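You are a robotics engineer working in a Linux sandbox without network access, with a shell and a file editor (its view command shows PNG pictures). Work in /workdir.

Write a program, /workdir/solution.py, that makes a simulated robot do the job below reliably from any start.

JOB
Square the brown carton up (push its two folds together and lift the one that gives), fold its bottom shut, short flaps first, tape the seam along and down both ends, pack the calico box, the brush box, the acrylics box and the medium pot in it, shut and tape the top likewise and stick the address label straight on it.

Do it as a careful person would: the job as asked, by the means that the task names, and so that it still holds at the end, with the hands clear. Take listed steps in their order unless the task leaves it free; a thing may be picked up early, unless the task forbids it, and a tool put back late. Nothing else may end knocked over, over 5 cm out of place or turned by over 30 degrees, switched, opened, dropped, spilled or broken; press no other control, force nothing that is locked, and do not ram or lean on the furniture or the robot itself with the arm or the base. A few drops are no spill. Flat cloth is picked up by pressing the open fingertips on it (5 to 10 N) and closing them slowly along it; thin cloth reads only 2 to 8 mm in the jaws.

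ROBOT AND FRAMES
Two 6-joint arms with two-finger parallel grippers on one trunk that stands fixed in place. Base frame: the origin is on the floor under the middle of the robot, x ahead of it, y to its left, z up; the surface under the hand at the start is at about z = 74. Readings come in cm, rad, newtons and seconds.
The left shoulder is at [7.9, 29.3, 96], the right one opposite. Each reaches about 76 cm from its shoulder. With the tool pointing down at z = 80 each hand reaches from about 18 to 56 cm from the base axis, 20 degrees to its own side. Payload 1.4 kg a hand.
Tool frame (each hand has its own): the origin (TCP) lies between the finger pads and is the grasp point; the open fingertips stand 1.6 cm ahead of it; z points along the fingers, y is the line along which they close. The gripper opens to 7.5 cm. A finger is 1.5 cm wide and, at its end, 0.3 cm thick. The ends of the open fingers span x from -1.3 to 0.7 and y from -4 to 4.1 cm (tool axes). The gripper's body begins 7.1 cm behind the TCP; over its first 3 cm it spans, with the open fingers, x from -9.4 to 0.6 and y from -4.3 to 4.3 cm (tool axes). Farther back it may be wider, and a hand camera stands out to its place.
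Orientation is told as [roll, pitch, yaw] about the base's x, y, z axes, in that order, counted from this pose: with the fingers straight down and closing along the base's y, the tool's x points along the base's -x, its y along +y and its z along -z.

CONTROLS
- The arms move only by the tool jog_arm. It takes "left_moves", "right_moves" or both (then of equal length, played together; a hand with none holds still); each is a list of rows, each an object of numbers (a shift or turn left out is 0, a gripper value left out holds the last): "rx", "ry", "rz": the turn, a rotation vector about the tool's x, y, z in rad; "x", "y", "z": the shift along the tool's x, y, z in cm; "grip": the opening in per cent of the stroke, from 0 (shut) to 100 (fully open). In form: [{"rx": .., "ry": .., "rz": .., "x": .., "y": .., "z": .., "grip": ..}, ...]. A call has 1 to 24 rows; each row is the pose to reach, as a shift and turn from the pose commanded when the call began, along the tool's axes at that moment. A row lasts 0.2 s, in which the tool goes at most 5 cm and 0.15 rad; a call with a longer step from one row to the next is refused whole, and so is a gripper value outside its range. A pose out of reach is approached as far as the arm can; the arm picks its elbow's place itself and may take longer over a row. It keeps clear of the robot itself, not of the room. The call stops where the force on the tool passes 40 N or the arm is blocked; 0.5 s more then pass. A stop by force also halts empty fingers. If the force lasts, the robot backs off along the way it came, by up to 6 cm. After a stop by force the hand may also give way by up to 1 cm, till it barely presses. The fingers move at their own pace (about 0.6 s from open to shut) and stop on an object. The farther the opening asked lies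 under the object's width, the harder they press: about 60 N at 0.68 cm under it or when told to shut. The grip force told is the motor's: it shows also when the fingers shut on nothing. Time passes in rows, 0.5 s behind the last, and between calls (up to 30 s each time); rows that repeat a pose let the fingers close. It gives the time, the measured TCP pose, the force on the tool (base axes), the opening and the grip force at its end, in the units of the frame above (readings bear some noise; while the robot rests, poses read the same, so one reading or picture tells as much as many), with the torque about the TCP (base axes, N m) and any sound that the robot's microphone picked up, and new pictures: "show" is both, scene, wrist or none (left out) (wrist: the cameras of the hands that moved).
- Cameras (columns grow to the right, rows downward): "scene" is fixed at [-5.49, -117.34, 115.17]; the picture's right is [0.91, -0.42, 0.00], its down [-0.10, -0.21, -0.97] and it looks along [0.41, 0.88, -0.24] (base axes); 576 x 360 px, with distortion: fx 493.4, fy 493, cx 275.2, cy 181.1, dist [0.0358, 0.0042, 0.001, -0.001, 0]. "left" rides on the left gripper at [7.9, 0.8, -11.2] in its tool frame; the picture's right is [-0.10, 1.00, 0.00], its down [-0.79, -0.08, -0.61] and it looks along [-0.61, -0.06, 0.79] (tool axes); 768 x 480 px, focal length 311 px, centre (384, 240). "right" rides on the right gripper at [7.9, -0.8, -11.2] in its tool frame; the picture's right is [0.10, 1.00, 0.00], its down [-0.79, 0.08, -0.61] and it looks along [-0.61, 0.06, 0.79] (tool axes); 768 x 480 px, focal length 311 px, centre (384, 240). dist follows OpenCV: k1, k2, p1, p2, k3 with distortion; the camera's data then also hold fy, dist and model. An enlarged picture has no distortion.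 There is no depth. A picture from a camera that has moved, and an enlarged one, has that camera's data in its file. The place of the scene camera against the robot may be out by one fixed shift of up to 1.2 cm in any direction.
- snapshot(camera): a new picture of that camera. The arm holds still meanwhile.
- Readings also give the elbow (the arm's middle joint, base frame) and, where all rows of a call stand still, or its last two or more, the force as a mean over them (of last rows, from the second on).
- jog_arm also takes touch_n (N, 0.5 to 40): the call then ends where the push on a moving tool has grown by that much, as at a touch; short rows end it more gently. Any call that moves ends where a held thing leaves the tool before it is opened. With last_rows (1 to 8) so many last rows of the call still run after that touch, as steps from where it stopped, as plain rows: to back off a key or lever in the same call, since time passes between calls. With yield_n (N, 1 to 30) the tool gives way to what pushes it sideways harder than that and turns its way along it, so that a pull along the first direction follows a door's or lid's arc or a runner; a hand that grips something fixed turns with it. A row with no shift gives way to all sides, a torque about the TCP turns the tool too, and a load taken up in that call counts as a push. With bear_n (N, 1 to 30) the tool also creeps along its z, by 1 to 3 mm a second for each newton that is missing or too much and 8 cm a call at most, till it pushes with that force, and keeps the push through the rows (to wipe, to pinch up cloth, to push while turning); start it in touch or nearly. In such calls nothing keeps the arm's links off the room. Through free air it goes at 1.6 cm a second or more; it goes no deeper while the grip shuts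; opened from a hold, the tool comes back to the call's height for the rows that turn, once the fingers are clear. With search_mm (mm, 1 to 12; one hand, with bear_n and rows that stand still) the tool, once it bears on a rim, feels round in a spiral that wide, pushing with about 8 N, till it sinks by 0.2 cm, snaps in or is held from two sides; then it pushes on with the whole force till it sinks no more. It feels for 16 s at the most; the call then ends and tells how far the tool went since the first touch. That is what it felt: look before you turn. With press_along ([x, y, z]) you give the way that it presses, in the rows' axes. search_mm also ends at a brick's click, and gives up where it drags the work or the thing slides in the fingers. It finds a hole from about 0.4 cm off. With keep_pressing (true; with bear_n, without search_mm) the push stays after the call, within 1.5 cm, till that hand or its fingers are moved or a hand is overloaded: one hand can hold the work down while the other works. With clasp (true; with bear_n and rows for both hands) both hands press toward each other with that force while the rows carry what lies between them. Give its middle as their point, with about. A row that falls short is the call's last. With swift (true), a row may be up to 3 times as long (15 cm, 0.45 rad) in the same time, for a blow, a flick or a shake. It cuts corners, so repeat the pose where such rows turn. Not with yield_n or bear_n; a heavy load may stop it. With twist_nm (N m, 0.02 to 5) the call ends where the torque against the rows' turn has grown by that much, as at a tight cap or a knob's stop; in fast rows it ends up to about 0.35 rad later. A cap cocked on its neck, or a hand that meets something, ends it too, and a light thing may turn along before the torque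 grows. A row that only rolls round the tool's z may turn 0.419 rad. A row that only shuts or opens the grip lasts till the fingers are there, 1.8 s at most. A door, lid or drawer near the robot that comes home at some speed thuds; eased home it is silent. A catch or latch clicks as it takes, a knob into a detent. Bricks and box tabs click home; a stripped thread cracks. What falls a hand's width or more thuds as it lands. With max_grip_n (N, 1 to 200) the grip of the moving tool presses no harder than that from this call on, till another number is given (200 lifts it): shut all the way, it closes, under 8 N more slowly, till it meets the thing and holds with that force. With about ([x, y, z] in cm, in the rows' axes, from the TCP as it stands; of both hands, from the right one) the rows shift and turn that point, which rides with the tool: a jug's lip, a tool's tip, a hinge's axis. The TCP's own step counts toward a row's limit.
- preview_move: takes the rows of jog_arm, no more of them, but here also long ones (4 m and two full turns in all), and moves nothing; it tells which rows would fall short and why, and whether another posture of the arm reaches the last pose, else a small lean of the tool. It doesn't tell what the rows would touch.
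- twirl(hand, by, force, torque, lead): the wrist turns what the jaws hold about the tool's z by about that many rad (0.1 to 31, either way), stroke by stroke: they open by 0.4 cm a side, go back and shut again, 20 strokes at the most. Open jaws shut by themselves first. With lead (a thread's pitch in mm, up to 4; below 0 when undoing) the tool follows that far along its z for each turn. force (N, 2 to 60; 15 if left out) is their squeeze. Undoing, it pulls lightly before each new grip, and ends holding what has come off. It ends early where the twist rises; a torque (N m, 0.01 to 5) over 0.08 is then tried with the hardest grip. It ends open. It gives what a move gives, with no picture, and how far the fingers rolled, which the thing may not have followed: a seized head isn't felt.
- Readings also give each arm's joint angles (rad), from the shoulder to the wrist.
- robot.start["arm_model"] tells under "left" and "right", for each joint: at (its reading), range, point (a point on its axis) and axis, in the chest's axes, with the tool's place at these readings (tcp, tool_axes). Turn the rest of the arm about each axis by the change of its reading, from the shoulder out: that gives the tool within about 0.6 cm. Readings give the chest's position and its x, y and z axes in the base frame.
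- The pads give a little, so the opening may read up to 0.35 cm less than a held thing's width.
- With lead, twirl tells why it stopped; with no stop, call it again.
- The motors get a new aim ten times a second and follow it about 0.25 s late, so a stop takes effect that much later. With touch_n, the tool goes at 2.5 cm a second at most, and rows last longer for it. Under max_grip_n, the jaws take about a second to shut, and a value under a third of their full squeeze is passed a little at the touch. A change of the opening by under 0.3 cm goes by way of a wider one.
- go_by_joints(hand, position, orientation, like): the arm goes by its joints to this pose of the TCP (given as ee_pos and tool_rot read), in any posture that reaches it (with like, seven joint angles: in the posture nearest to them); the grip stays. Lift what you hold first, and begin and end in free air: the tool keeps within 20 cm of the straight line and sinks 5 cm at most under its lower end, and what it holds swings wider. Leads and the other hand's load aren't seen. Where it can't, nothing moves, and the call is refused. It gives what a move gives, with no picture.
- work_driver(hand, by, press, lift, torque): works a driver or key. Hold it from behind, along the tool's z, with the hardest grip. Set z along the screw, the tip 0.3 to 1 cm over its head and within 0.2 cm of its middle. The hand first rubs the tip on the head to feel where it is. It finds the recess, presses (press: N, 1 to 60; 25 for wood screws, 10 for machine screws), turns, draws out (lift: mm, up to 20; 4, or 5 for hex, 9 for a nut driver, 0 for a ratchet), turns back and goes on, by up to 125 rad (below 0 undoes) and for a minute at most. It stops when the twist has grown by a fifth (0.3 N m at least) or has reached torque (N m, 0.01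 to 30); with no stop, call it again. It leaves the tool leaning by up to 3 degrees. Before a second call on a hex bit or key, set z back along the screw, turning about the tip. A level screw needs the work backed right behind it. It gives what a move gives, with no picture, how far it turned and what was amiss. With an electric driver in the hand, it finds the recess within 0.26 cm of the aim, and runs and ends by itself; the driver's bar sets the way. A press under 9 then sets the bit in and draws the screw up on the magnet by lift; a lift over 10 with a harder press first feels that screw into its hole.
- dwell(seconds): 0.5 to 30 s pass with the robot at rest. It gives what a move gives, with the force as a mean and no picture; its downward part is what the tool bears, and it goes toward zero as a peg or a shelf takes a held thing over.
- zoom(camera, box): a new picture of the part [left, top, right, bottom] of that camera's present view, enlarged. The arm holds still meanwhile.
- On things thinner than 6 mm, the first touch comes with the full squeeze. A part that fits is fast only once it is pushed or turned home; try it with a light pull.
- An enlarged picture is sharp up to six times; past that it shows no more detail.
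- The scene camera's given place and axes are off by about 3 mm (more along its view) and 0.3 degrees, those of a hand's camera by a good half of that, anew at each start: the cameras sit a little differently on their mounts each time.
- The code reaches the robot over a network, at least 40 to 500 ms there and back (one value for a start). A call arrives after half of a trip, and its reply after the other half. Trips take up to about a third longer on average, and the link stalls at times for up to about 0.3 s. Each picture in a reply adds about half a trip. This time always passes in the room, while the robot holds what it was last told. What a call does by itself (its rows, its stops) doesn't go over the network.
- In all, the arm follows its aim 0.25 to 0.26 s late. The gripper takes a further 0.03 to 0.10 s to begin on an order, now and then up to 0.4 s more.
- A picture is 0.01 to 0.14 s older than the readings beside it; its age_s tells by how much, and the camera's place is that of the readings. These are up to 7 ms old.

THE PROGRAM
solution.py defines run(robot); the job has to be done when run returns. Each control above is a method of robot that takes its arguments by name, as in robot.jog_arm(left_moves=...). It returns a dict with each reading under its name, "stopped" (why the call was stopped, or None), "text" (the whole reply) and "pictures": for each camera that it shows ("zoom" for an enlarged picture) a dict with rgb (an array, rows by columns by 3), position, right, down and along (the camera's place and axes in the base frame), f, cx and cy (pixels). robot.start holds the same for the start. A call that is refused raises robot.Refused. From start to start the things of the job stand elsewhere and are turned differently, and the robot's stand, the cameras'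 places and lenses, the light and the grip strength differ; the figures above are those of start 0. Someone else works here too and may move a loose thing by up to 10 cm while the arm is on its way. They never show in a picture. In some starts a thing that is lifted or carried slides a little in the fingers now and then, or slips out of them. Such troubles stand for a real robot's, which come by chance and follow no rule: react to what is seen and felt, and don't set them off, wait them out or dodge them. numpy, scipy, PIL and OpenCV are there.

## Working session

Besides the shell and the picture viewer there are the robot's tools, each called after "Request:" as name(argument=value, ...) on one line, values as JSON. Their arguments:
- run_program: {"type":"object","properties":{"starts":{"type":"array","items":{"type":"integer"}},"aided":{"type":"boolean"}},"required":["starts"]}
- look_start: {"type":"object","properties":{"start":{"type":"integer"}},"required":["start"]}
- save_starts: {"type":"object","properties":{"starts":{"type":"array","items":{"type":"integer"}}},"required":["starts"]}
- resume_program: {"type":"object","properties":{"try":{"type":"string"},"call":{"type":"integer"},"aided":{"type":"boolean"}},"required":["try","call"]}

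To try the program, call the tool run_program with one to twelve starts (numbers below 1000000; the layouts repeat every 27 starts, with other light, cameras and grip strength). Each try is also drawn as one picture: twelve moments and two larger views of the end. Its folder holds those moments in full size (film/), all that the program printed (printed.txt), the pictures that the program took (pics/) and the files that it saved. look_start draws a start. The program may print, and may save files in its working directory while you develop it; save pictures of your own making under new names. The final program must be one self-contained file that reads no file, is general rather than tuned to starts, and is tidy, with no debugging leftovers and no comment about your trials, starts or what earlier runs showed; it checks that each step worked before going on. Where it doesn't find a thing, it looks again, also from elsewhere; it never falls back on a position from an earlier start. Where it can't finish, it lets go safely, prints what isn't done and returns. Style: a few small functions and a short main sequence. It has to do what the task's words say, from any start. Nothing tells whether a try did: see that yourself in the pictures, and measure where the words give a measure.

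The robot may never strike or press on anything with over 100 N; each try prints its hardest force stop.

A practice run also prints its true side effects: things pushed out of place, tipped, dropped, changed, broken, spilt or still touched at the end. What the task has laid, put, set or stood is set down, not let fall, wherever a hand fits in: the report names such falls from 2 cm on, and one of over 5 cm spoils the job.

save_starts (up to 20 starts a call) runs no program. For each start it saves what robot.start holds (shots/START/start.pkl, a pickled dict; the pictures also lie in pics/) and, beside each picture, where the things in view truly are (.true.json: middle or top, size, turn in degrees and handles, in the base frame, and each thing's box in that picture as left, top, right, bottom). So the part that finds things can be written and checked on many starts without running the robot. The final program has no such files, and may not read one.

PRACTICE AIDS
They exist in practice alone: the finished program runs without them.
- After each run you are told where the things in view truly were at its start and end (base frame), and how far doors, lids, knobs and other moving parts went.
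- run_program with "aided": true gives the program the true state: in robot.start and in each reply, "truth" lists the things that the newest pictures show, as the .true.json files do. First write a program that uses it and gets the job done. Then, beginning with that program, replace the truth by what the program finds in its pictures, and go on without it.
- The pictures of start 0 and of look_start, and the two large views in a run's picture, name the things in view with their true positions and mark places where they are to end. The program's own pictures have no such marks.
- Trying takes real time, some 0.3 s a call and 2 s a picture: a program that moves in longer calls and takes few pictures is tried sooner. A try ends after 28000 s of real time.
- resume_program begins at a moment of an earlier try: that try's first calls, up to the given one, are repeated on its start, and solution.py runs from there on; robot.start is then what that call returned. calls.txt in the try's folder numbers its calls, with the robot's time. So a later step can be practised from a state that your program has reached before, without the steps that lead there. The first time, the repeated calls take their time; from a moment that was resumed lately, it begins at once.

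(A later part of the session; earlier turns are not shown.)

View /workdir/tmp/a.png

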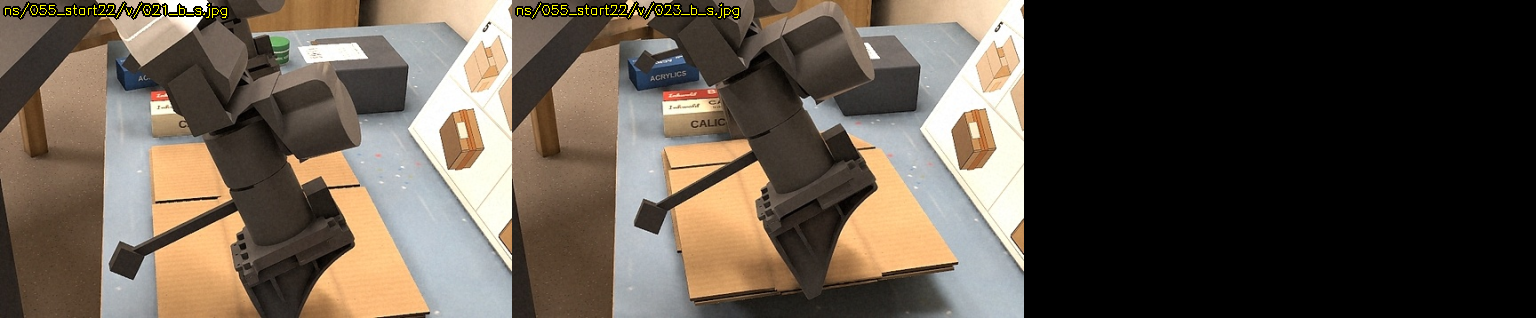

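```bash
cd /workdir && ls && ls src exp tools && wc -l src/* exp/common.py && cat src/a_core.py
```

```text
__pycache__
exp
mk
pics
runs
shots
show
solution.py
src
start0
tmp
tools
exp:
common.py
e1.py
e10.py
e11.py
e12.py
e13.py
e14.py
e15.py
e16.py
e17.py
e18.py
e19.py
e2.py
e20.py
e21.py
e22.py
e23.py
e24.py
e25.py
e26.py
e27.py
e28.py
e29.py
e3.py
e30.py
e31.py
e32.py
e33.py
e34.py
e35.py
e36.py
e37.py
e38.py
e39.py
e4.py
e5.py
e6.py
e7.py
e8.py
e9.py
lib0.py

src:
a_core.py
b_calib.py
c_survey.py
z_dev.py

tools:
body.py
camerr.py
clash.py
dry.py
env.py
evalcal.py
fitm.py
gt.py
lay.py
map.py
mont.py
pick_views.py
sfm.py
tab.py
tab2.py
top.py
  309 src/a_core.py
  159 src/b_calib.py
   18 src/c_survey.py
   80 src/z_dev.py
   36 exp/common.py
  602 total
import itertools
import re

import cv2
import numpy as np
from scipy import sparse
from scipy.optimize import least_squares
from scipy.sparse.csgraph import connected_components
from scipy.spatial.transform import Rotation

HANDS = ('left', 'right')
TABLE = 74.0

# ---------------------------------------------------------------- geometry


def turn(axis, degrees):
    """The pose that turns about x, y or z."""
    i, j = {'x': (1, 2), 'y': (2, 0), 'z': (0, 1)}[axis]
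    c, s = np.cos(np.radians(degrees)), np.sin(np.radians(degrees))
    T = np.eye(4)
    T[i, i], T[i, j], T[j, i], T[j, j] = c, -s, s, c
    return T


def shift(x=0.0, y=0.0, z=0.0):
    T = np.eye(4)
    T[:3, 3] = x, y, z
    return T


def pose(position, R):
    T = shift(*position)
    T[:3, :3] = R
    return T


def inv(T):
    return pose(-T[:3, :3].T @ T[:3, 3], T[:3, :3].T)


def apply(T, points):
    return np.asarray(points, float) @ T[:3, :3].T + T[:3, 3]


def unit(v):
    return np.asarray(v, float) / np.linalg.norm(v, axis=-1, keepdims=True)


def rotvec(R):
    return Rotation.from_matrix(R[:3, :3]).as_rotvec()


def matrix(vector):
    return cv2.Rodrigues(np.asarray(vector, float))[0]


def blend(A, B, s):
    return pose(A[:3, 3] * (1 - s) + B[:3, 3] * s, matrix(s * rotvec(B @ inv(A))) @ A[:3, :3])


def gap(A, B):
    """Distance (cm) and angle (degrees) between two poses."""
    cosine = (np.trace(A[:3, :3].T @ B[:3, :3]) - 1) / 2
    return np.linalg.norm(A[:3, 3] - B[:3, 3]), np.degrees(np.arccos(np.clip(cosine, -1, 1)))


def wrap(degrees, period=360.0):
    return (degrees + period / 2) % period - period / 2


def heading(v):
    return np.degrees(np.arctan2(v[1], v[0]))


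# ---------------------------------------------------------------- the arms

LIMITS = np.array([[-2.583, 3.019], [-1.536, 2.059], [0.30, 3.054],
                   [-1.536, 1.536], [0.035, 3.107], [-2.059, 2.059]])
FRICTION = np.radians([0.4, 1.25, 1.15, 1.05, 0.9, 0.75])   # how far each joint trails its aim
PLAY = np.radians([0.36, 0.1, 0.06, 0.38, 0.36, 0.87])      # how far each link trails its motor
STIFFNESS = np.array([8000, 8000, 8000, 1000, 1000, 1000])  # N cm per rad
TIP = np.array([-0.3, 0.0, 1.6])
DOWN = turn('y', 180)
FREE = np.zeros(3)


class Unfinished(Exception):
    """A step of the job could not be done."""


class Arm:
    """One arm's kinematics and what is known of its state."""

    def __init__(self, hand, start):
        self.hand, self.side = hand, 1 if hand == 'right' else -1
        self.base = np.array([6.0, -30.0 * self.side, 96.0])
        self.offset, self.drift, self.tip = np.zeros(6), np.zeros(3), TIP
        self.weight, self.weight_at = 0.0, TIP
        self.read(start)
        self.sent = self.motors
        self.relax()
        view = start['pictures'][hand]
        axes = Rotation.from_matrix(np.array([view['right'], view['down'], view['along']]).T)
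        self.camera = inv(self.fk(self.motors)) @ pose(view['position'], axes.as_matrix())

    def read(self, reply):
        self.motors = np.delete(reply[self.hand + '_joint angles'], 2)
        self.width = reply[self.hand + '_gripper_width']
        self.force = np.array(reply[self.hand + '_wrist_force'])

    def relax(self):
        """Aim at where the arm is."""
        self.aim, self.goal = self.motors, self.joints
        self.lead, self.bias, self.give = np.zeros((3, 6))
        self.push = np.zeros(3)

    def row(self, aim, width):
        step = inv(self.fk(self.sent)) @ self.fk(aim)
        row = dict(zip(('x', 'y', 'z', 'rx', 'ry', 'rz'), map(float, np.r_[step[:3, 3], rotvec(step)])))
        return row if width is None else dict(row, grip=float(np.clip(width / 0.075, 0, 100)))

    @property
    def joints(self):
        """The true joint angles: the motors', their zero errors and the gears' play."""
        return self.motors + self.offset + PLAY * np.tanh((self.motors - self.sent) / 0.01)

    @property
    def pose(self):
        return self.fk(self.joints)

    def chain(self, q):
        """The tool's pose, and a point on and the direction of each joint's axis."""
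        d, s = np.degrees(q), self.side
        links = [shift(*self.base + self.drift) @ turn('z', s * d[0]), shift(2) @ turn('y', d[1]),
                 shift(z=26.4) @ turn('y', d[2]), shift(-6, 0, 24.5) @ turn('y', d[3]),
                 shift(z=7.4) @ turn('x', s * (d[4] - 90)), turn('z', s * d[5])]
        frames = np.array(list(itertools.accumulate(links, np.matmul)))
        axes = frames[range(6), :3, [2, 1, 1, 1, 0, 2]] * np.array([s, 1, 1, 1, s, s])[:, None]
        return frames[5] @ shift(4.4, 0, 16.63), frames[:, :3, 3], axes

    def fk(self, q):
        return self.chain(q)[0]

    def ik(self, T):
        """Joint angles for a pose, and the room (rad) left to the nearest limit."""
        wrist = apply(T, [-4.4, 0, -16.63]) - self.base - self.drift
        yaw = np.arctan2(wrist[1], wrist[0])
        R = (turn('z', -np.degrees(yaw)) @ T)[:3, :3]
        pitch = np.arctan2(R[0, 2], R[2, 2]) % (2 * np.pi)
        bend = -np.arcsin(np.clip(R[1, 2], -1, 1))
        roll = np.arctan2(R[1, 0], R[1, 1])
        r = np.hypot(*wrist[:2]) - 2 - 7.4 * np.sin(pitch)
        z = wrist[2] - 7.4 * np.cos(pitch)
        upper, fore, crook = 26.4, np.hypot(24.5, 6), np.arctan2(6, 24.5)
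        cosine = (r * r + z * z - upper ** 2 - fore ** 2) / (2 * upper * fore)
        elbow = np.arccos(np.clip(cosine, -1, 1))
        lift = np.arctan2(r, z) - np.arctan2(fore * np.sin(elbow), upper + fore * np.cos(elbow))
        q = np.array([self.side * yaw, lift, elbow + crook, pitch - lift - elbow - crook,
                      np.pi / 2 + self.side * bend, self.side * roll])
        motors = q - self.offset
        room = min(np.min(motors - LIMITS[:, 0]), np.min(LIMITS[:, 1] - motors))
        return q, room - 3 * max(cosine - 1, 0)

    def stages(self, way):
        """The (pose, push) pairs of a way, from the present goal on."""
        stages = [(self.fk(self.goal), self.push)]
        for stage in way if isinstance(way, list) else [way]:
            T, push = stage if isinstance(stage, tuple) else (stage, stages[-1][1])
            stages.append((T, np.array(push, float)))
        return stages

    def aim_for(self, q, push):
        """The motors' aim that takes the joints on to q against their friction."""
        self.push = push
        most, give = FRICTION + PLAY, self.strain(q)
        self.lead = np.clip(self.lead + 4 * (q - self.goal) + give - self.give, -most, most)
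        self.goal, self.give = q, give
        aim = q - self.offset + self.lead + self.bias + give
        return np.clip(aim, LIMITS[:, 0] + 0.01, LIMITS[:, 1] - 0.01)

    def strain(self, q):
        """How far the soft joints give under the load and under the push that the tip is to exert."""
        T, points, axes = self.chain(q)
        return (np.cross(axes, apply(T, self.tip) - points) @ self.push
                + np.cross(axes, apply(T, self.weight_at) - points)[:, 2] * self.weight) / STIFFNESS

    def felt(self):
        """The push that the tip exerts, told by how far the joints are off their aims."""
        T, points, axes = self.chain(self.joints)
        give = np.cross(axes, apply(T, self.tip) - points) / STIFFNESS[:, None]
        extra = self.sent - self.motors - self.strain(self.joints) - self.lead * FRICTION / (FRICTION + PLAY)
        return self.push + np.linalg.lstsq(give / FRICTION[:, None], extra / FRICTION, rcond=None)[0]


class Rig:
    """Moves the hands along paths of true poses and takes pictures."""

    def __init__(self, robot):
        self.robot = robot
        self.arms = {hand: Arm(hand, robot.start) for hand in HANDS}
        self.left, self.right = self.arms['left'], self.arms['right']
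        self.reply = robot.start

    def play(self, aims, grips=None, **options):
        """Run rows of motor aims, with jaw widths spread over them; tells what blocked the robot, or None."""
        count = max(map(len, aims.values()))
        rows = [{hand: [aims[hand][i] if hand in aims else arm.aim, None] for hand, arm in self.arms.items()}
                for i in range(count)]
        for hand, widths in (grips or {}).items():
            widths = np.atleast_1d(widths)
            for row, s in zip(rows, np.linspace(0, 1, count)):
                row[hand][1] = np.interp(s, np.linspace(0, 1, len(widths)), widths)
        for hand, arm in self.arms.items():
            arm.aim = rows[-1][hand][0]
        while rows:
            rows = self.subdivide(rows)
            hands = [hand for hand, arm in self.arms.items() if hand in aims or np.any(arm.sent != arm.aim)]
            stopped = self.send(rows[:24], hands, **options)
            if not stopped:
                rows = rows[24:]
            elif 'left the tool' in stopped:
                done = re.search(r'row (\d+)', stopped)
                rows = rows[min(int(done[1]) if done else 24, len(rows)) - 1:]
            else:
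                for hand in aims:
                    self.arms[hand].relax()
                return stopped
        return None

    def send(self, rows, hands, **options):
        moves = {hand + '_moves': [self.arms[hand].row(*row[hand]) for row in rows] for hand in hands}
        self.reply = self.robot.jog_arm(**moves, **options)
        for hand, arm in self.arms.items():
            arm.read(self.reply)
            arm.sent = arm.motors if self.reply['stopped'] else rows[-1][hand][0]
        return self.reply['stopped']

    def subdivide(self, rows):
        """Split rows that are longer than the controller allows."""
        short, last = [], {hand: arm.sent for hand, arm in self.arms.items()}
        for row in rows:
            gaps = [gap(arm.fk(last[hand]), arm.fk(row[hand][0])) for hand, arm in self.arms.items()]
            n = int(np.max(np.array(gaps) / [4.6, 7.9])) + 1
            short += [{hand: [q + (last[hand] - q) * i / n, width] for hand, (q, width) in row.items()}
                      for i in reversed(range(n))]
            last = {hand: row[hand][0] for hand in row}
        return short

    def run_joints(self, paths, grips=None, hold=1, **options):
        aims = {hand: [self.arms[hand].aim_for(*step) for step in path] for hand, path in paths.items()}
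        return self.play({hand: a + a[-1:] * hold for hand, a in aims.items()}, grips, **options)

    def move(self, left=None, right=None, speed=15.0, **options):
        """Straight moves through a stage or a list of stages; two lists run in step.

        A stage is a pose, or a pose and the push that the tip is to exert there."""
        ways = {hand: self.arms[hand].stages(way) for hand, way in zip(HANDS, (left, right)) if way is not None}
        paths = {hand: [] for hand in ways}
        for k in range(1, max(map(len, ways.values()))):
            legs = {hand: way[k - 1] + way[k] for hand, way in ways.items()}
            sizes = np.array([(*gap(A, B), np.linalg.norm(b - a)) for A, a, B, b in legs.values()])
            n = int(np.max(sizes / [0.2 * speed, min(7.0, 0.8 * speed), 2.1])) + 1
            for hand, (A, a, B, b) in legs.items():
                for s in np.arange(1, n + 1) / n:
                    q, room = self.arms[hand].ik(blend(A, B, s))
                    if room < -0.12:
                        raise Unfinished(f'the {hand} hand cannot reach {B[:3, 3].round()}')
                    paths[hand].append((q, a + s * (b - a)))
        return self.run_joints(paths, **options)

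    def swing(self, left=None, right=None, **options):
        """Moves by the joints to poses or joint angles."""
        ends = {hand: self.arms[hand].ik(end)[0] if np.ndim(end) == 2 else np.array(end, float)
                for hand, end in zip(HANDS, (left, right)) if end is not None}
        n = int(max(np.abs(q - self.arms[hand].goal).max() for hand, q in ends.items()) / 0.35) + 1
        return self.run_joints({hand: [(q, FREE) for q in np.linspace(self.arms[hand].goal, end, n + 1)[1:]]
                                for hand, end in ends.items()}, **options)

    def settle(self, *hands, within=0.2, tries=3):
        """Correct what friction and load leave between the hands and their goals."""
        for _ in range(tries):
            aims = {}
            for hand in hands:
                arm = self.arms[hand]
                distance, angle = gap(arm.pose, arm.fk(arm.goal))
                if distance > within or angle > 6 * within:
                    miss = arm.goal - arm.joints
                    miss[(np.abs(miss) < 0.002) | (np.abs(arm.aim[:, None] - LIMITS).min(1) < 0.011)] = 0
                    arm.lead = np.where(miss == 0, arm.lead, np.sign(miss) * (FRICTION + PLAY))
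                    arm.bias = arm.bias + 0.8 * miss
                    aims[hand] = [arm.aim_for(arm.goal, arm.push)] * 2
            if not aims:
                return
            self.play(aims)

    def grip(self, force=200, **widths):
        return self.play({hand: [self.arms[hand].aim] * 2 for hand in widths}, widths, max_grip_n=force)

    def look(self, camera):
        picture = self.robot.snapshot(camera=camera)['pictures'][camera]
        return View(picture, self.arms.get(camera))


def hand_at(point, along, camera_side, own=TIP):
    """The tool pose with its own point at a point, the fingers along one way and the camera on another side."""
    z = unit(along)
    y = unit(np.cross(z, camera_side))
    return pose(point, np.c_[np.cross(y, z), y, z]) @ shift(*-np.asarray(own))
```

```bash
cd /workdir && cat src/b_calib.py src/c_survey.py src/z_dev.py exp/common.py mk show
```

```text
# ---------------------------------------------------------------- pictures and calibration

class View:
    """A picture with the place of its camera."""

    def __init__(self, picture, arm=None):
        self.rgb, self.arm = picture['rgb'], arm
        self.K = np.array([[picture['f'], 0, picture['cx'] - 0.5],
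                           [0, picture.get('fy', picture['f']), picture['cy'] - 0.5], [0, 0, 1]])
        self.free = np.full(self.rgb.shape[:2], 255, np.uint8)
        if arm is None:
            self.T = pose(picture['position'], np.array([picture['right'], picture['down'], picture['along']]).T)
            if 'dist' in picture:
                self.rgb = cv2.undistort(self.rgb, self.K, np.array(picture['dist'], float))
        else:
            self.motors = arm.joints - arm.offset
            self.T = arm.pose @ arm.camera
            self.mask_gripper(arm)

    def mask_gripper(self, arm):
        half = arm.width / 2
        finger = np.array([[x, half + y, z] for xs, ys, z in (((-1.5, 0.9), (-0.3, 0.7), 2.0),
                                                            ((-9.4, 1.0), (-0.3, 2.2), -6.5))
                           for x in xs for y in ys])
        body = [[x, y, z] for x in (-9.4, 1.0) for y in (-max(half + 2.2, 4.4), max(half + 2.2, 4.4))
                for z in (-6.6, -12)]
        for part in (finger, finger * [1, -1, 1], body):
            hull = cv2.convexHull(self.project(apply(arm.pose, part)).astype(np.int32))
            cv2.fillConvexPoly(self.free, hull, 0)

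    def project(self, points):
        p = apply(inv(self.T), points) @ self.K.T
        return p[..., :2] / np.maximum(p[..., 2:], 0.5)

    def rays(self, pixels):
        pixels = np.asarray(pixels, float)
        ones = np.ones(pixels.shape[:-1] + (1,))
        return np.concatenate([pixels, ones], -1) @ np.linalg.inv(self.K).T @ self.T[:3, :3].T

    def on_level(self, pixels, z):
        rays = self.rays(pixels)
        return self.T[:3, 3] + rays * (z - self.T[2, 3]) / np.minimum(rays[..., 2:], -1e-3)

    def flatten(self, frame, size, scale):
        """The picture as it lies in a frame's xy plane (columns x, rows y), and where it is valid."""
        H = self.K @ (inv(self.T) @ frame)[:3, [0, 1, 3]] / [scale, scale, 1]
        shape = int(size[0] * scale), int(size[1] * scale)
        flat = cv2.warpPerspective(self.rgb, H, shape, flags=cv2.WARP_INVERSE_MAP | cv2.INTER_LINEAR)
        valid = cv2.warpPerspective(self.free, H, shape, flags=cv2.WARP_INVERSE_MAP | cv2.INTER_NEAREST)
        rows, columns = np.ogrid[:shape[1], :shape[0]]
        valid[H[2, 0] * columns + H[2, 1] * rows + H[2, 2] < 1] = 0
        return flat, valid


def landmarks(view):
    """SIFT features of a picture, found in its view from above."""
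    frame, scale = shift(10, -70, TABLE + 1.5), 8.0
    flat, valid = view.flatten(frame, (80, 115), scale)
    keys, codes = cv2.SIFT_create(1200, contrastThreshold=0.015).detectAndCompute(
        flat[:, :, 1], cv2.erode(valid, np.ones((9, 9))))
    keep = [i for i, key in enumerate(keys) if key.size < 13]
    places = apply(frame, np.reshape([(*keys[i].pt, 0) for i in keep], (-1, 3)) / scale)
    return dict(places=places, pixels=view.project(places), codes=codes[keep] if keep else np.zeros((0, 128)),
                angles=np.array([keys[i].angle for i in keep]))


def match(a, b, K):
    """Index pairs of the features that two pictures share."""
    none = np.zeros((0, 2), int)
    if min(len(a['codes']), len(b['codes'])) < 15:
        return none
    d = (a['codes'] ** 2).sum(1)[:, None] + (b['codes'] ** 2).sum(1) - 2 * a['codes'] @ b['codes'].T
    d[np.abs(wrap(a['angles'][:, None] - b['angles'])) > 30] = 1e9
    for axis in (0, 1):
        d[np.abs(a['places'][:, axis, None] - b['places'][:, axis]) > 14] = 1e9
    i, j = np.arange(len(d)), d.argmin(1)
    good = (d[i, j] < 0.6 * np.partition(d, 1, axis=1)[:, 1]) & (d[i, j] < 260 ** 2) & (d.argmin(0)[j] == i)
    i, j = i[good], j[good]
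    if len(i) < 12:
        return none
    fits = cv2.findEssentialMat(a['pixels'][i], b['pixels'][j], K, cv2.RANSAC, 0.999, 1.0)[1]
    return none if fits is None or np.count_nonzero(fits) < 10 else np.c_[i, j][fits.ravel() > 0]


def tracks(views):
    """Features seen in three pictures or more: rough places, and (picture, feature, pixel) sightings."""
    marks = [landmarks(view) for view in views]
    first = np.cumsum([0] + [len(m['pixels']) for m in marks])
    links = np.concatenate([match(marks[a], marks[b], views[a].K) + first[[a, b]]
                            for a, b in itertools.combinations(range(len(views)), 2)])
    graph = sparse.coo_matrix((np.ones(len(links)), links.T), shape=(first[-1],) * 2)
    label = connected_components(graph, directed=False)[1]
    owner = np.repeat(np.arange(len(views)), np.diff(first))
    pixels, places = (np.concatenate([m[key] for m in marks]) for key in ('pixels', 'places'))
    groups = [np.flatnonzero(label == k) for k in np.flatnonzero(np.bincount(label) >= 3)]
    groups = [g for g in groups if len(set(owner[g])) == len(g)]
    if len(groups) < 30:
        raise Unfinished('the cameras show too little to calibrate the arms')
    seen = np.concatenate(groups)
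    feature = np.repeat(np.arange(len(groups)), [len(g) for g in groups])
    return np.array([places[g].mean(0) for g in groups]), owner[seen], feature, pixels[seen]


def error_prior(views):
    """Inverse covariance of each picture's six joint errors and three shifts.

    One arm's pictures share their zero errors, and these leave the fingertips within millimetres."""
    zero = np.diag(np.r_[np.radians([0.6, 0.5, 0.6, 2.3, 2.3, 2.5]), 0.17, 0.17, 0.2] ** 2)
    scatter = np.diag(np.r_[np.radians([0.17, 0.17, 0.17, 0.3, 0.3, 0.45]), 0.05, 0.05, 0.05] ** 2)
    covariance = np.kron(np.eye(len(views)), scatter)
    for arm in {view.arm for view in views}:
        T, points, axes = arm.chain(np.array([0.1, 0.5, 1.58, 1.08, 1.65, 0.4]))
        tie = np.eye(9)
        tie[6:, :6] = -np.cross(axes, T[:3, 3] - points).T
        own = [float(view.arm is arm) for view in views]
        covariance += np.kron(np.outer(own, own), tie @ zero @ tie.T)
    return np.linalg.inv(covariance)


def calibrate(views):
    """Bundle adjustment for the arms' zero errors; it also corrects the pictures' places."""
    X, picture, feature, pixels = tracks(views)
    K, prior, errors = views[0].K, error_prior(views), np.zeros((len(views), 9))
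    for step in range(30):
        chains = [v.arm.chain(v.motors + e[:6]) for v, e in zip(views, errors)]
        for view, chain, error in zip(views, chains, errors):
            view.T = shift(*error[6:]) @ chain[0] @ view.arm.camera
        T = np.array([v.T for v in views])[picture]
        points, axes = (np.array([c[k] for c in chains])[picture] for k in (1, 2))
        p = np.einsum('nji,nj->ni', T[:, :3, :3], X[feature] - T[:, :3, 3])
        miss = p[:, :2] / p[:, 2:] * K[0, 0] + K[:2, 2] - pixels
        weight = 1.5 / np.sqrt(1 + (miss ** 2).sum(1) / max(0.7, 40 * 0.75 ** step) ** 2)
        lens = np.concatenate([np.broadcast_to(np.eye(2), (len(p), 2, 2)), -p[:, :2, None] / p[:, 2:, None]], 2)
        JX = lens * (K[0, 0] * weight / p[:, 2])[:, None, None] @ T[:, :3, :3].transpose(0, 2, 1)
        Jq = np.concatenate([-JX @ np.cross(axes, X[feature][:, None] - points).transpose(0, 2, 1), -JX], 2)
        change, moved = schur_step(Jq, JX, miss * weight[:, None], picture, feature, prior, errors)
        errors, X = errors + change, X + np.clip(moved, -4, 4)
    for arm in {view.arm for view in views}:
        mean = np.mean([e for v, e in zip(views, errors) if v.arm is arm], axis=0)
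        arm.offset, arm.drift, arm.goal = mean[:6], mean[6:], arm.goal + mean[:6]


def schur_step(Jq, JX, miss, picture, feature, prior, errors):
    """One Gauss-Newton step for the pictures' errors and the features' places."""
    (n, k), m = errors.shape, feature.max() + 1
    U, V, W = np.zeros((n, k, n, k)), np.tile(np.eye(3) * 1e-3, (m, 1, 1)), np.zeros((m, n, k, 3))
    gq, gX = np.zeros((n, k)), np.zeros((m, 3))
    np.add.at(U, (picture, slice(None), picture), Jq.transpose(0, 2, 1) @ Jq)
    np.add.at(V, feature, JX.transpose(0, 2, 1) @ JX)
    np.add.at(W, (feature, picture), Jq.transpose(0, 2, 1) @ JX)
    np.add.at(gq, picture, np.einsum('nij,ni->nj', Jq, miss))
    np.add.at(gX, feature, np.einsum('nij,ni->nj', JX, miss))
    W, V = W.reshape(m, k * n, 3), np.linalg.inv(V)
    WV = W @ V
    S = U.reshape(k * n, k * n) + prior - np.tensordot(WV, W, ([0, 2], [0, 2]))
    change = -np.linalg.solve(S, gq.ravel() + prior @ errors.ravel() - np.einsum('mij,mj->i', WV, gX))
    return change.reshape(n, k), -np.einsum('mij,mj->mi', V, gX + change @ W)


SURVEY = {'left': [[-0.29, 0.03, 2.27, 0.92, 0.78, 0.45], [-0.25, -0.14, 2.22, 1.11, 0.69, -0.81],
                   [0.73, -0.83, 2.23, 1.19, 1.88, -1.39], [1.14, -0.61, 2.65, 0.7, 2.29, -0.9],
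                   [0.45, 0.3, 1.18, 1.44, 1.7, -0.3]],
          'right': [[0.4, 0.45, 1.16, 1.39, 1.44, 0.19], [0.94, -0.56, 2.48, 0.68, 2.34, 0.11],
                    [-0.09, -1.0, 2.5, 1.01, 1.18, -1.67], [-0.35, -0.1, 2.27, 1.23, 0.59, -1.22],
                    [-0.27, 0.26, 1.86, 1.34, 1.0, -0.25]]}


def survey(rig):
    """Look at the table from several postures and calibrate the arms on these pictures."""
    views = [View(rig.robot.start['pictures'][hand], rig.arms[hand]) for hand in HANDS]
    for left, right in zip(*SURVEY.values()):
        rig.swing(left, right, hold=4)
        views += [rig.look(hand) for hand in HANDS]
    calibrate(views)
    return views


# ================================================================ DEV HARNESS
import pickle, os, traceback, time
np.set_printoptions(precision=1, suppress=True, linewidth=220)
_out = None
def print(*a):
    global _out
    if _out is None: _out = open('out.txt', 'a')
    _out.write(' '.join(str(x) for x in a) + '\n'); _out.flush()
class Rec:
    def __init__(s, robot, n=0):
        s.__dict__.update(r=robot, n=n, start=robot.start, Refused=robot.Refused, truth={}, t=robot.start.get('time', 0), log=[], fresh=set())
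        s.note(robot.start)
    def note(s, r):
        s.fresh = set()
        for t in r.get('truth', []):
            k = t['name'].replace('brown carton ', ''); s.truth[k] = t; s.fresh.add(k)
        s.t = r.get('time', s.t)
    def __getattr__(s, k):
        if k.startswith('__'): raise AttributeError(k)
        def call(**kw):
            s.n += 1
            r = getattr(s.r, k)(**kw); s.note(r)
            s.log.append((s.n, k, {a: b for a, b in r.items() if a not in ('pictures', 'text')}))
            extra = [l for l in r.get('text', '').split('\n') if not l.startswith(('time', 'left_', 'right_', 'chest', 'left joints', 'right joints', 'stops so')) and 'it has an f' not in l and l]
            if extra and k != 'snapshot': print(f'   [{s.n}] !!', ' / '.join(extra)[:300])
            return r
        return call
G = {}
def state():
    R = G['rec']; T = R.truth; o = ''
    f = lambda k: (f"{T[k]['now']:.0f}" + ('' if k in R.fresh else '?')) if k in T else '-'
    if 'brown carton' in T:
        c = T['brown carton']; o += f"C{c['centre']} y{c['yaw']:.0f} t{c['tilt']}{'' if 'brown carton' in R.fresh else '?'} "
    if T:
        o += 'W ' + ' '.join(f(k + ' wall') for k in ('left', 'back', 'right'))
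        for e in ('bottom', 'top'): o += f' {e[0].upper()} ' + ' '.join(k[0] + f(f'{k} {e} flap') for k in ('left', 'right', 'front', 'back'))
    return o
def say(tag, *hands):
    R = G['rec']; rig = G['rig']; o = f'[{R.n} {R.t:.0f}s] {tag}'
    for h in hands:
        a = rig.arms[{'l': 'left', 'r': 'right'}.get(h, h)]; g = a.fk(a.goal)
        o += f" | {h[0]} {a.pose[:3,3]} d{a.pose[:3,3]-g[:3,3]} a{np.degrees(rotvec(a.pose@inv(g)))} F{a.force.round(0)} w{a.width}"
    print(o, '|', state())
def shot(tag, at=None, r=22, cams=()):
    R = G['rec']
    if at is not None:
        v = G['scene']; u = v.project(at); s = r * v.K[0, 0] / np.linalg.norm(np.array(at) - v.T[:3, 3]); s = min(s, 287)
        x, y = np.clip(u[0], s, 576 - s), np.clip(u[1], s / 1.6, 360 - s / 1.6)
        p = R.zoom(camera='scene', box=[float(b) for b in (x - s, y - s / 1.6, x + s, y + s / 1.6)])['pictures']['zoom']
        keep(tag + '_s', View(p))
    for c in cams: keep(tag + '_' + c[0], G['rig'].look({'l': 'left', 'r': 'right', 's': 'scene'}.get(c, c)))
def keep(tag, view):
    R = G['rec']; os.makedirs('v', exist_ok=True)
    cv2.imwrite(f'v/{R.n:03d}_{tag}.jpg', view.rgb[:, :, ::-1], [1, 95])
    d = dict(view.__dict__); d['arm'] = None; d['hand'] = view.arm.hand if view.arm else None; d['truth'] = {k: R.truth[k] for k in R.fresh}
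    d['poses'] = {h: a.pose for h, a in G['rig'].arms.items()}; d['joints'] = {h: a.joints for h, a in G['rig'].arms.items()}; d['widths'] = {h: a.width for h, a in G['rig'].arms.items()}
    d['rgb'] = cv2.imencode('.png', view.rgb)[1]; d['free'] = cv2.imencode('.png', view.free)[1]
    d = {k: v for k, v in d.items() if not k.startswith('_')}
    pickle.dump(d, open(f'v/{R.n:03d}_{tag}.pkl', 'wb'))
def checkpoint(name, S):
    R = G['rec']; rig = G['rig']
    pickle.dump(dict(n=R.n, arms={h: a.__dict__ for h, a in rig.arms.items()}, S=S, truth=R.truth, start=G['start']), open(f'ck_{name}.pkl', 'wb'))
    print(f'== checkpoint {name} at call {R.n}, {R.t:.0f} s, real {time.time()-G["t0"]:.0f}')
def run(robot):
    G['t0'] = time.time(); cv2.setNumThreads(1)
    ck = pickle.load(open(RESUME, 'rb')) if RESUME else None
    G['rec'] = R = Rec(robot, ck['n'] if ck else 0)
    G['start'] = R.start = ck['start'] if ck else robot.start
    G['rig'] = rig = Rig(R); G['scene'] = View(R.start['pictures']['scene']); S = {}
    if ck:
        for h, d in ck['arms'].items(): a = rig.arms[h]; a.__dict__.update({'sent': d['aim'], **d}); a.give = d.get('give', a.strain(a.goal))
        R.truth = {**ck['truth'], **R.truth}; S = ck['S']
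    try:
        experiment(rig, S)
    except Exception:
        print(traceback.format_exc())
    print(f'end {R.n} calls {R.t:.0f} s real {time.time()-G["t0"]:.0f} cpu {time.process_time():.0f}')
    pickle.dump(R.log, open('log.pkl', 'wb'))
def TR(k): return G['rec'].truth[k]
def flat_frame():
    # origin: on the table under the front wall's middle; x away from the robot, y to the left
    t=TR('front bottom flap'); c=np.array(TR('brown carton')['centre']); p=np.array(TR('back wall')['pivot'])
    y=unit((c-p)*[1,1,0]); return pose([c[0],c[1],74],np.c_[np.cross(y,[0,0,1]),y,[0,0,1]])
def tipF(arm,F,own=TIP): return apply(inv(F)@arm.pose,own).round(2).tolist()
def cam_at(arm,eye,target):
    best=None
    for a in range(0,360,20):
        z=unit(np.subtract(target,eye)); x=unit(np.cross(z,[np.cos(np.radians(a)),np.sin(np.radians(a)),0]))
        T=pose(eye,np.c_[x,np.cross(z,x),z])@turn('x',-24)@inv(arm.camera); q,room=arm.ik(T)
        low=apply(T,[[0,4,1.6],[0,-4,1.6],[-9.4,5,-7],[-9.4,-5,-7]])
        if low[:,2].min()<82: room-=5
        if best is None or room>best[0]: best=room,T
    print('room',best[0]); return best[1]
def zoomw(tag,arm,at,s=112):
    v=View(G['start']['pictures'][arm.hand],arm); u=v.project(at); u=np.clip(u,[s,s/1.6],[768-s,480-s/1.6])
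    p=G['rec'].zoom(camera=arm.hand,box=[float(b) for b in (u[0]-s,u[1]-s/1.6,u[0]+s,u[1]+s/1.6)])['pictures']['zoom']; keep(tag,View(p,arm))
def spit(c,psi): return shift(*c)@turn('z',psi)@turn('y',90)   # z along the axis, x down
def truthK(end='bottom'):
    T=G['rec'].truth; R=G['rec']
    p={k:np.array(T[f'{k} {end} flap']['pivot']) for k in('left','right','front','back')}; stale=[k for k in p if f'{k} {end} flap' not in R.fresh]
    if stale: print('stale',stale)
    c=(p['left']+p['right'])/2; h=wrap(heading(p['right']-p['left'])+45,180)-45; print('C',c,round(h)); return shift(*c[:2],74)@turn('z',h)
dirn=lambda h,p:(turn('z',h)@turn('y',p))[:3,0]
def onflap(a,r,o): s,c=np.sin(np.radians(a)),np.cos(np.radians(a)); return -r*s+o*c, r*c+o*s
ROLLER=np.array([14.15,-5.05,2.75])
def gunC(x,z,th,y=0): return shift(x,y,z)@turn('y',-th)@pose([0,0,0],np.array([[0,0,-1],[1,0,0],[0,-1,0]]).T)@shift(*-ROLLER)
def gun_truth(): t=TR('red tape gun'); return shift(*t['centre'][:2],74)@turn('z',t['yaw'])
def others():
    R=G['rec']
    for k in R.fresh:
        if 'tape' in k: print('   ',k,{a:b for a,b in R.truth[k].items() if a not in('name','box')})
def roller(C,held):
    R=G['rig'].right; T=inv(C)@R.pose@held; p=apply(T,ROLLER); x=T[:3,0]; z=T[:3,2]
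    return f'roller {p} th {np.degrees(np.arctan2(x[0],-x[2])):.0f} axis yaw {np.degrees(np.arcsin(z[0])):.0f} tilt {np.degrees(np.arcsin(z[2])):.0f} felt {R.felt()@C[:3,:3]}'
#!/bin/bash
# usage: ./mk exp/file.py [checkpoint.pkl]
cd /workdir
{ echo "import os; os.environ['OPENBLAS_NUM_THREADS']='1'"; cat $(ls src/[a-y]_*.py) src/z_dev.py exp/common.py $1; if [ -n "$2" ]; then echo "RESUME='/workdir/$2'"; else echo "RESUME=None"; fi; } > solution.py
python3 -m py_compile solution.py; date +%T
[ -n "$2" ] && [ -z "$3" ] && python3 tools/dry.py
true
#!/bin/bash
# usage: ./show [cols] [width] [glob]  : montage of the last run's views + its log
cd /workdir; n=$(ls -d runs/* | tail -1 | cut -d_ -f1); date +%T
for d in ${n}_*; do echo "## $d"; cat $d/out.txt; done
python3 -c "import cv2,numpy;cv2.imwrite('tmp/a.png',numpy.zeros((20,20),'uint8'))"; f=$(ls ${n}_*/v/${3:-*}.jpg 2>/dev/null); [ -n "$f" ] && python3 tools/mont.py tmp/a.png ${1:-3} ${2:-512} $f
```

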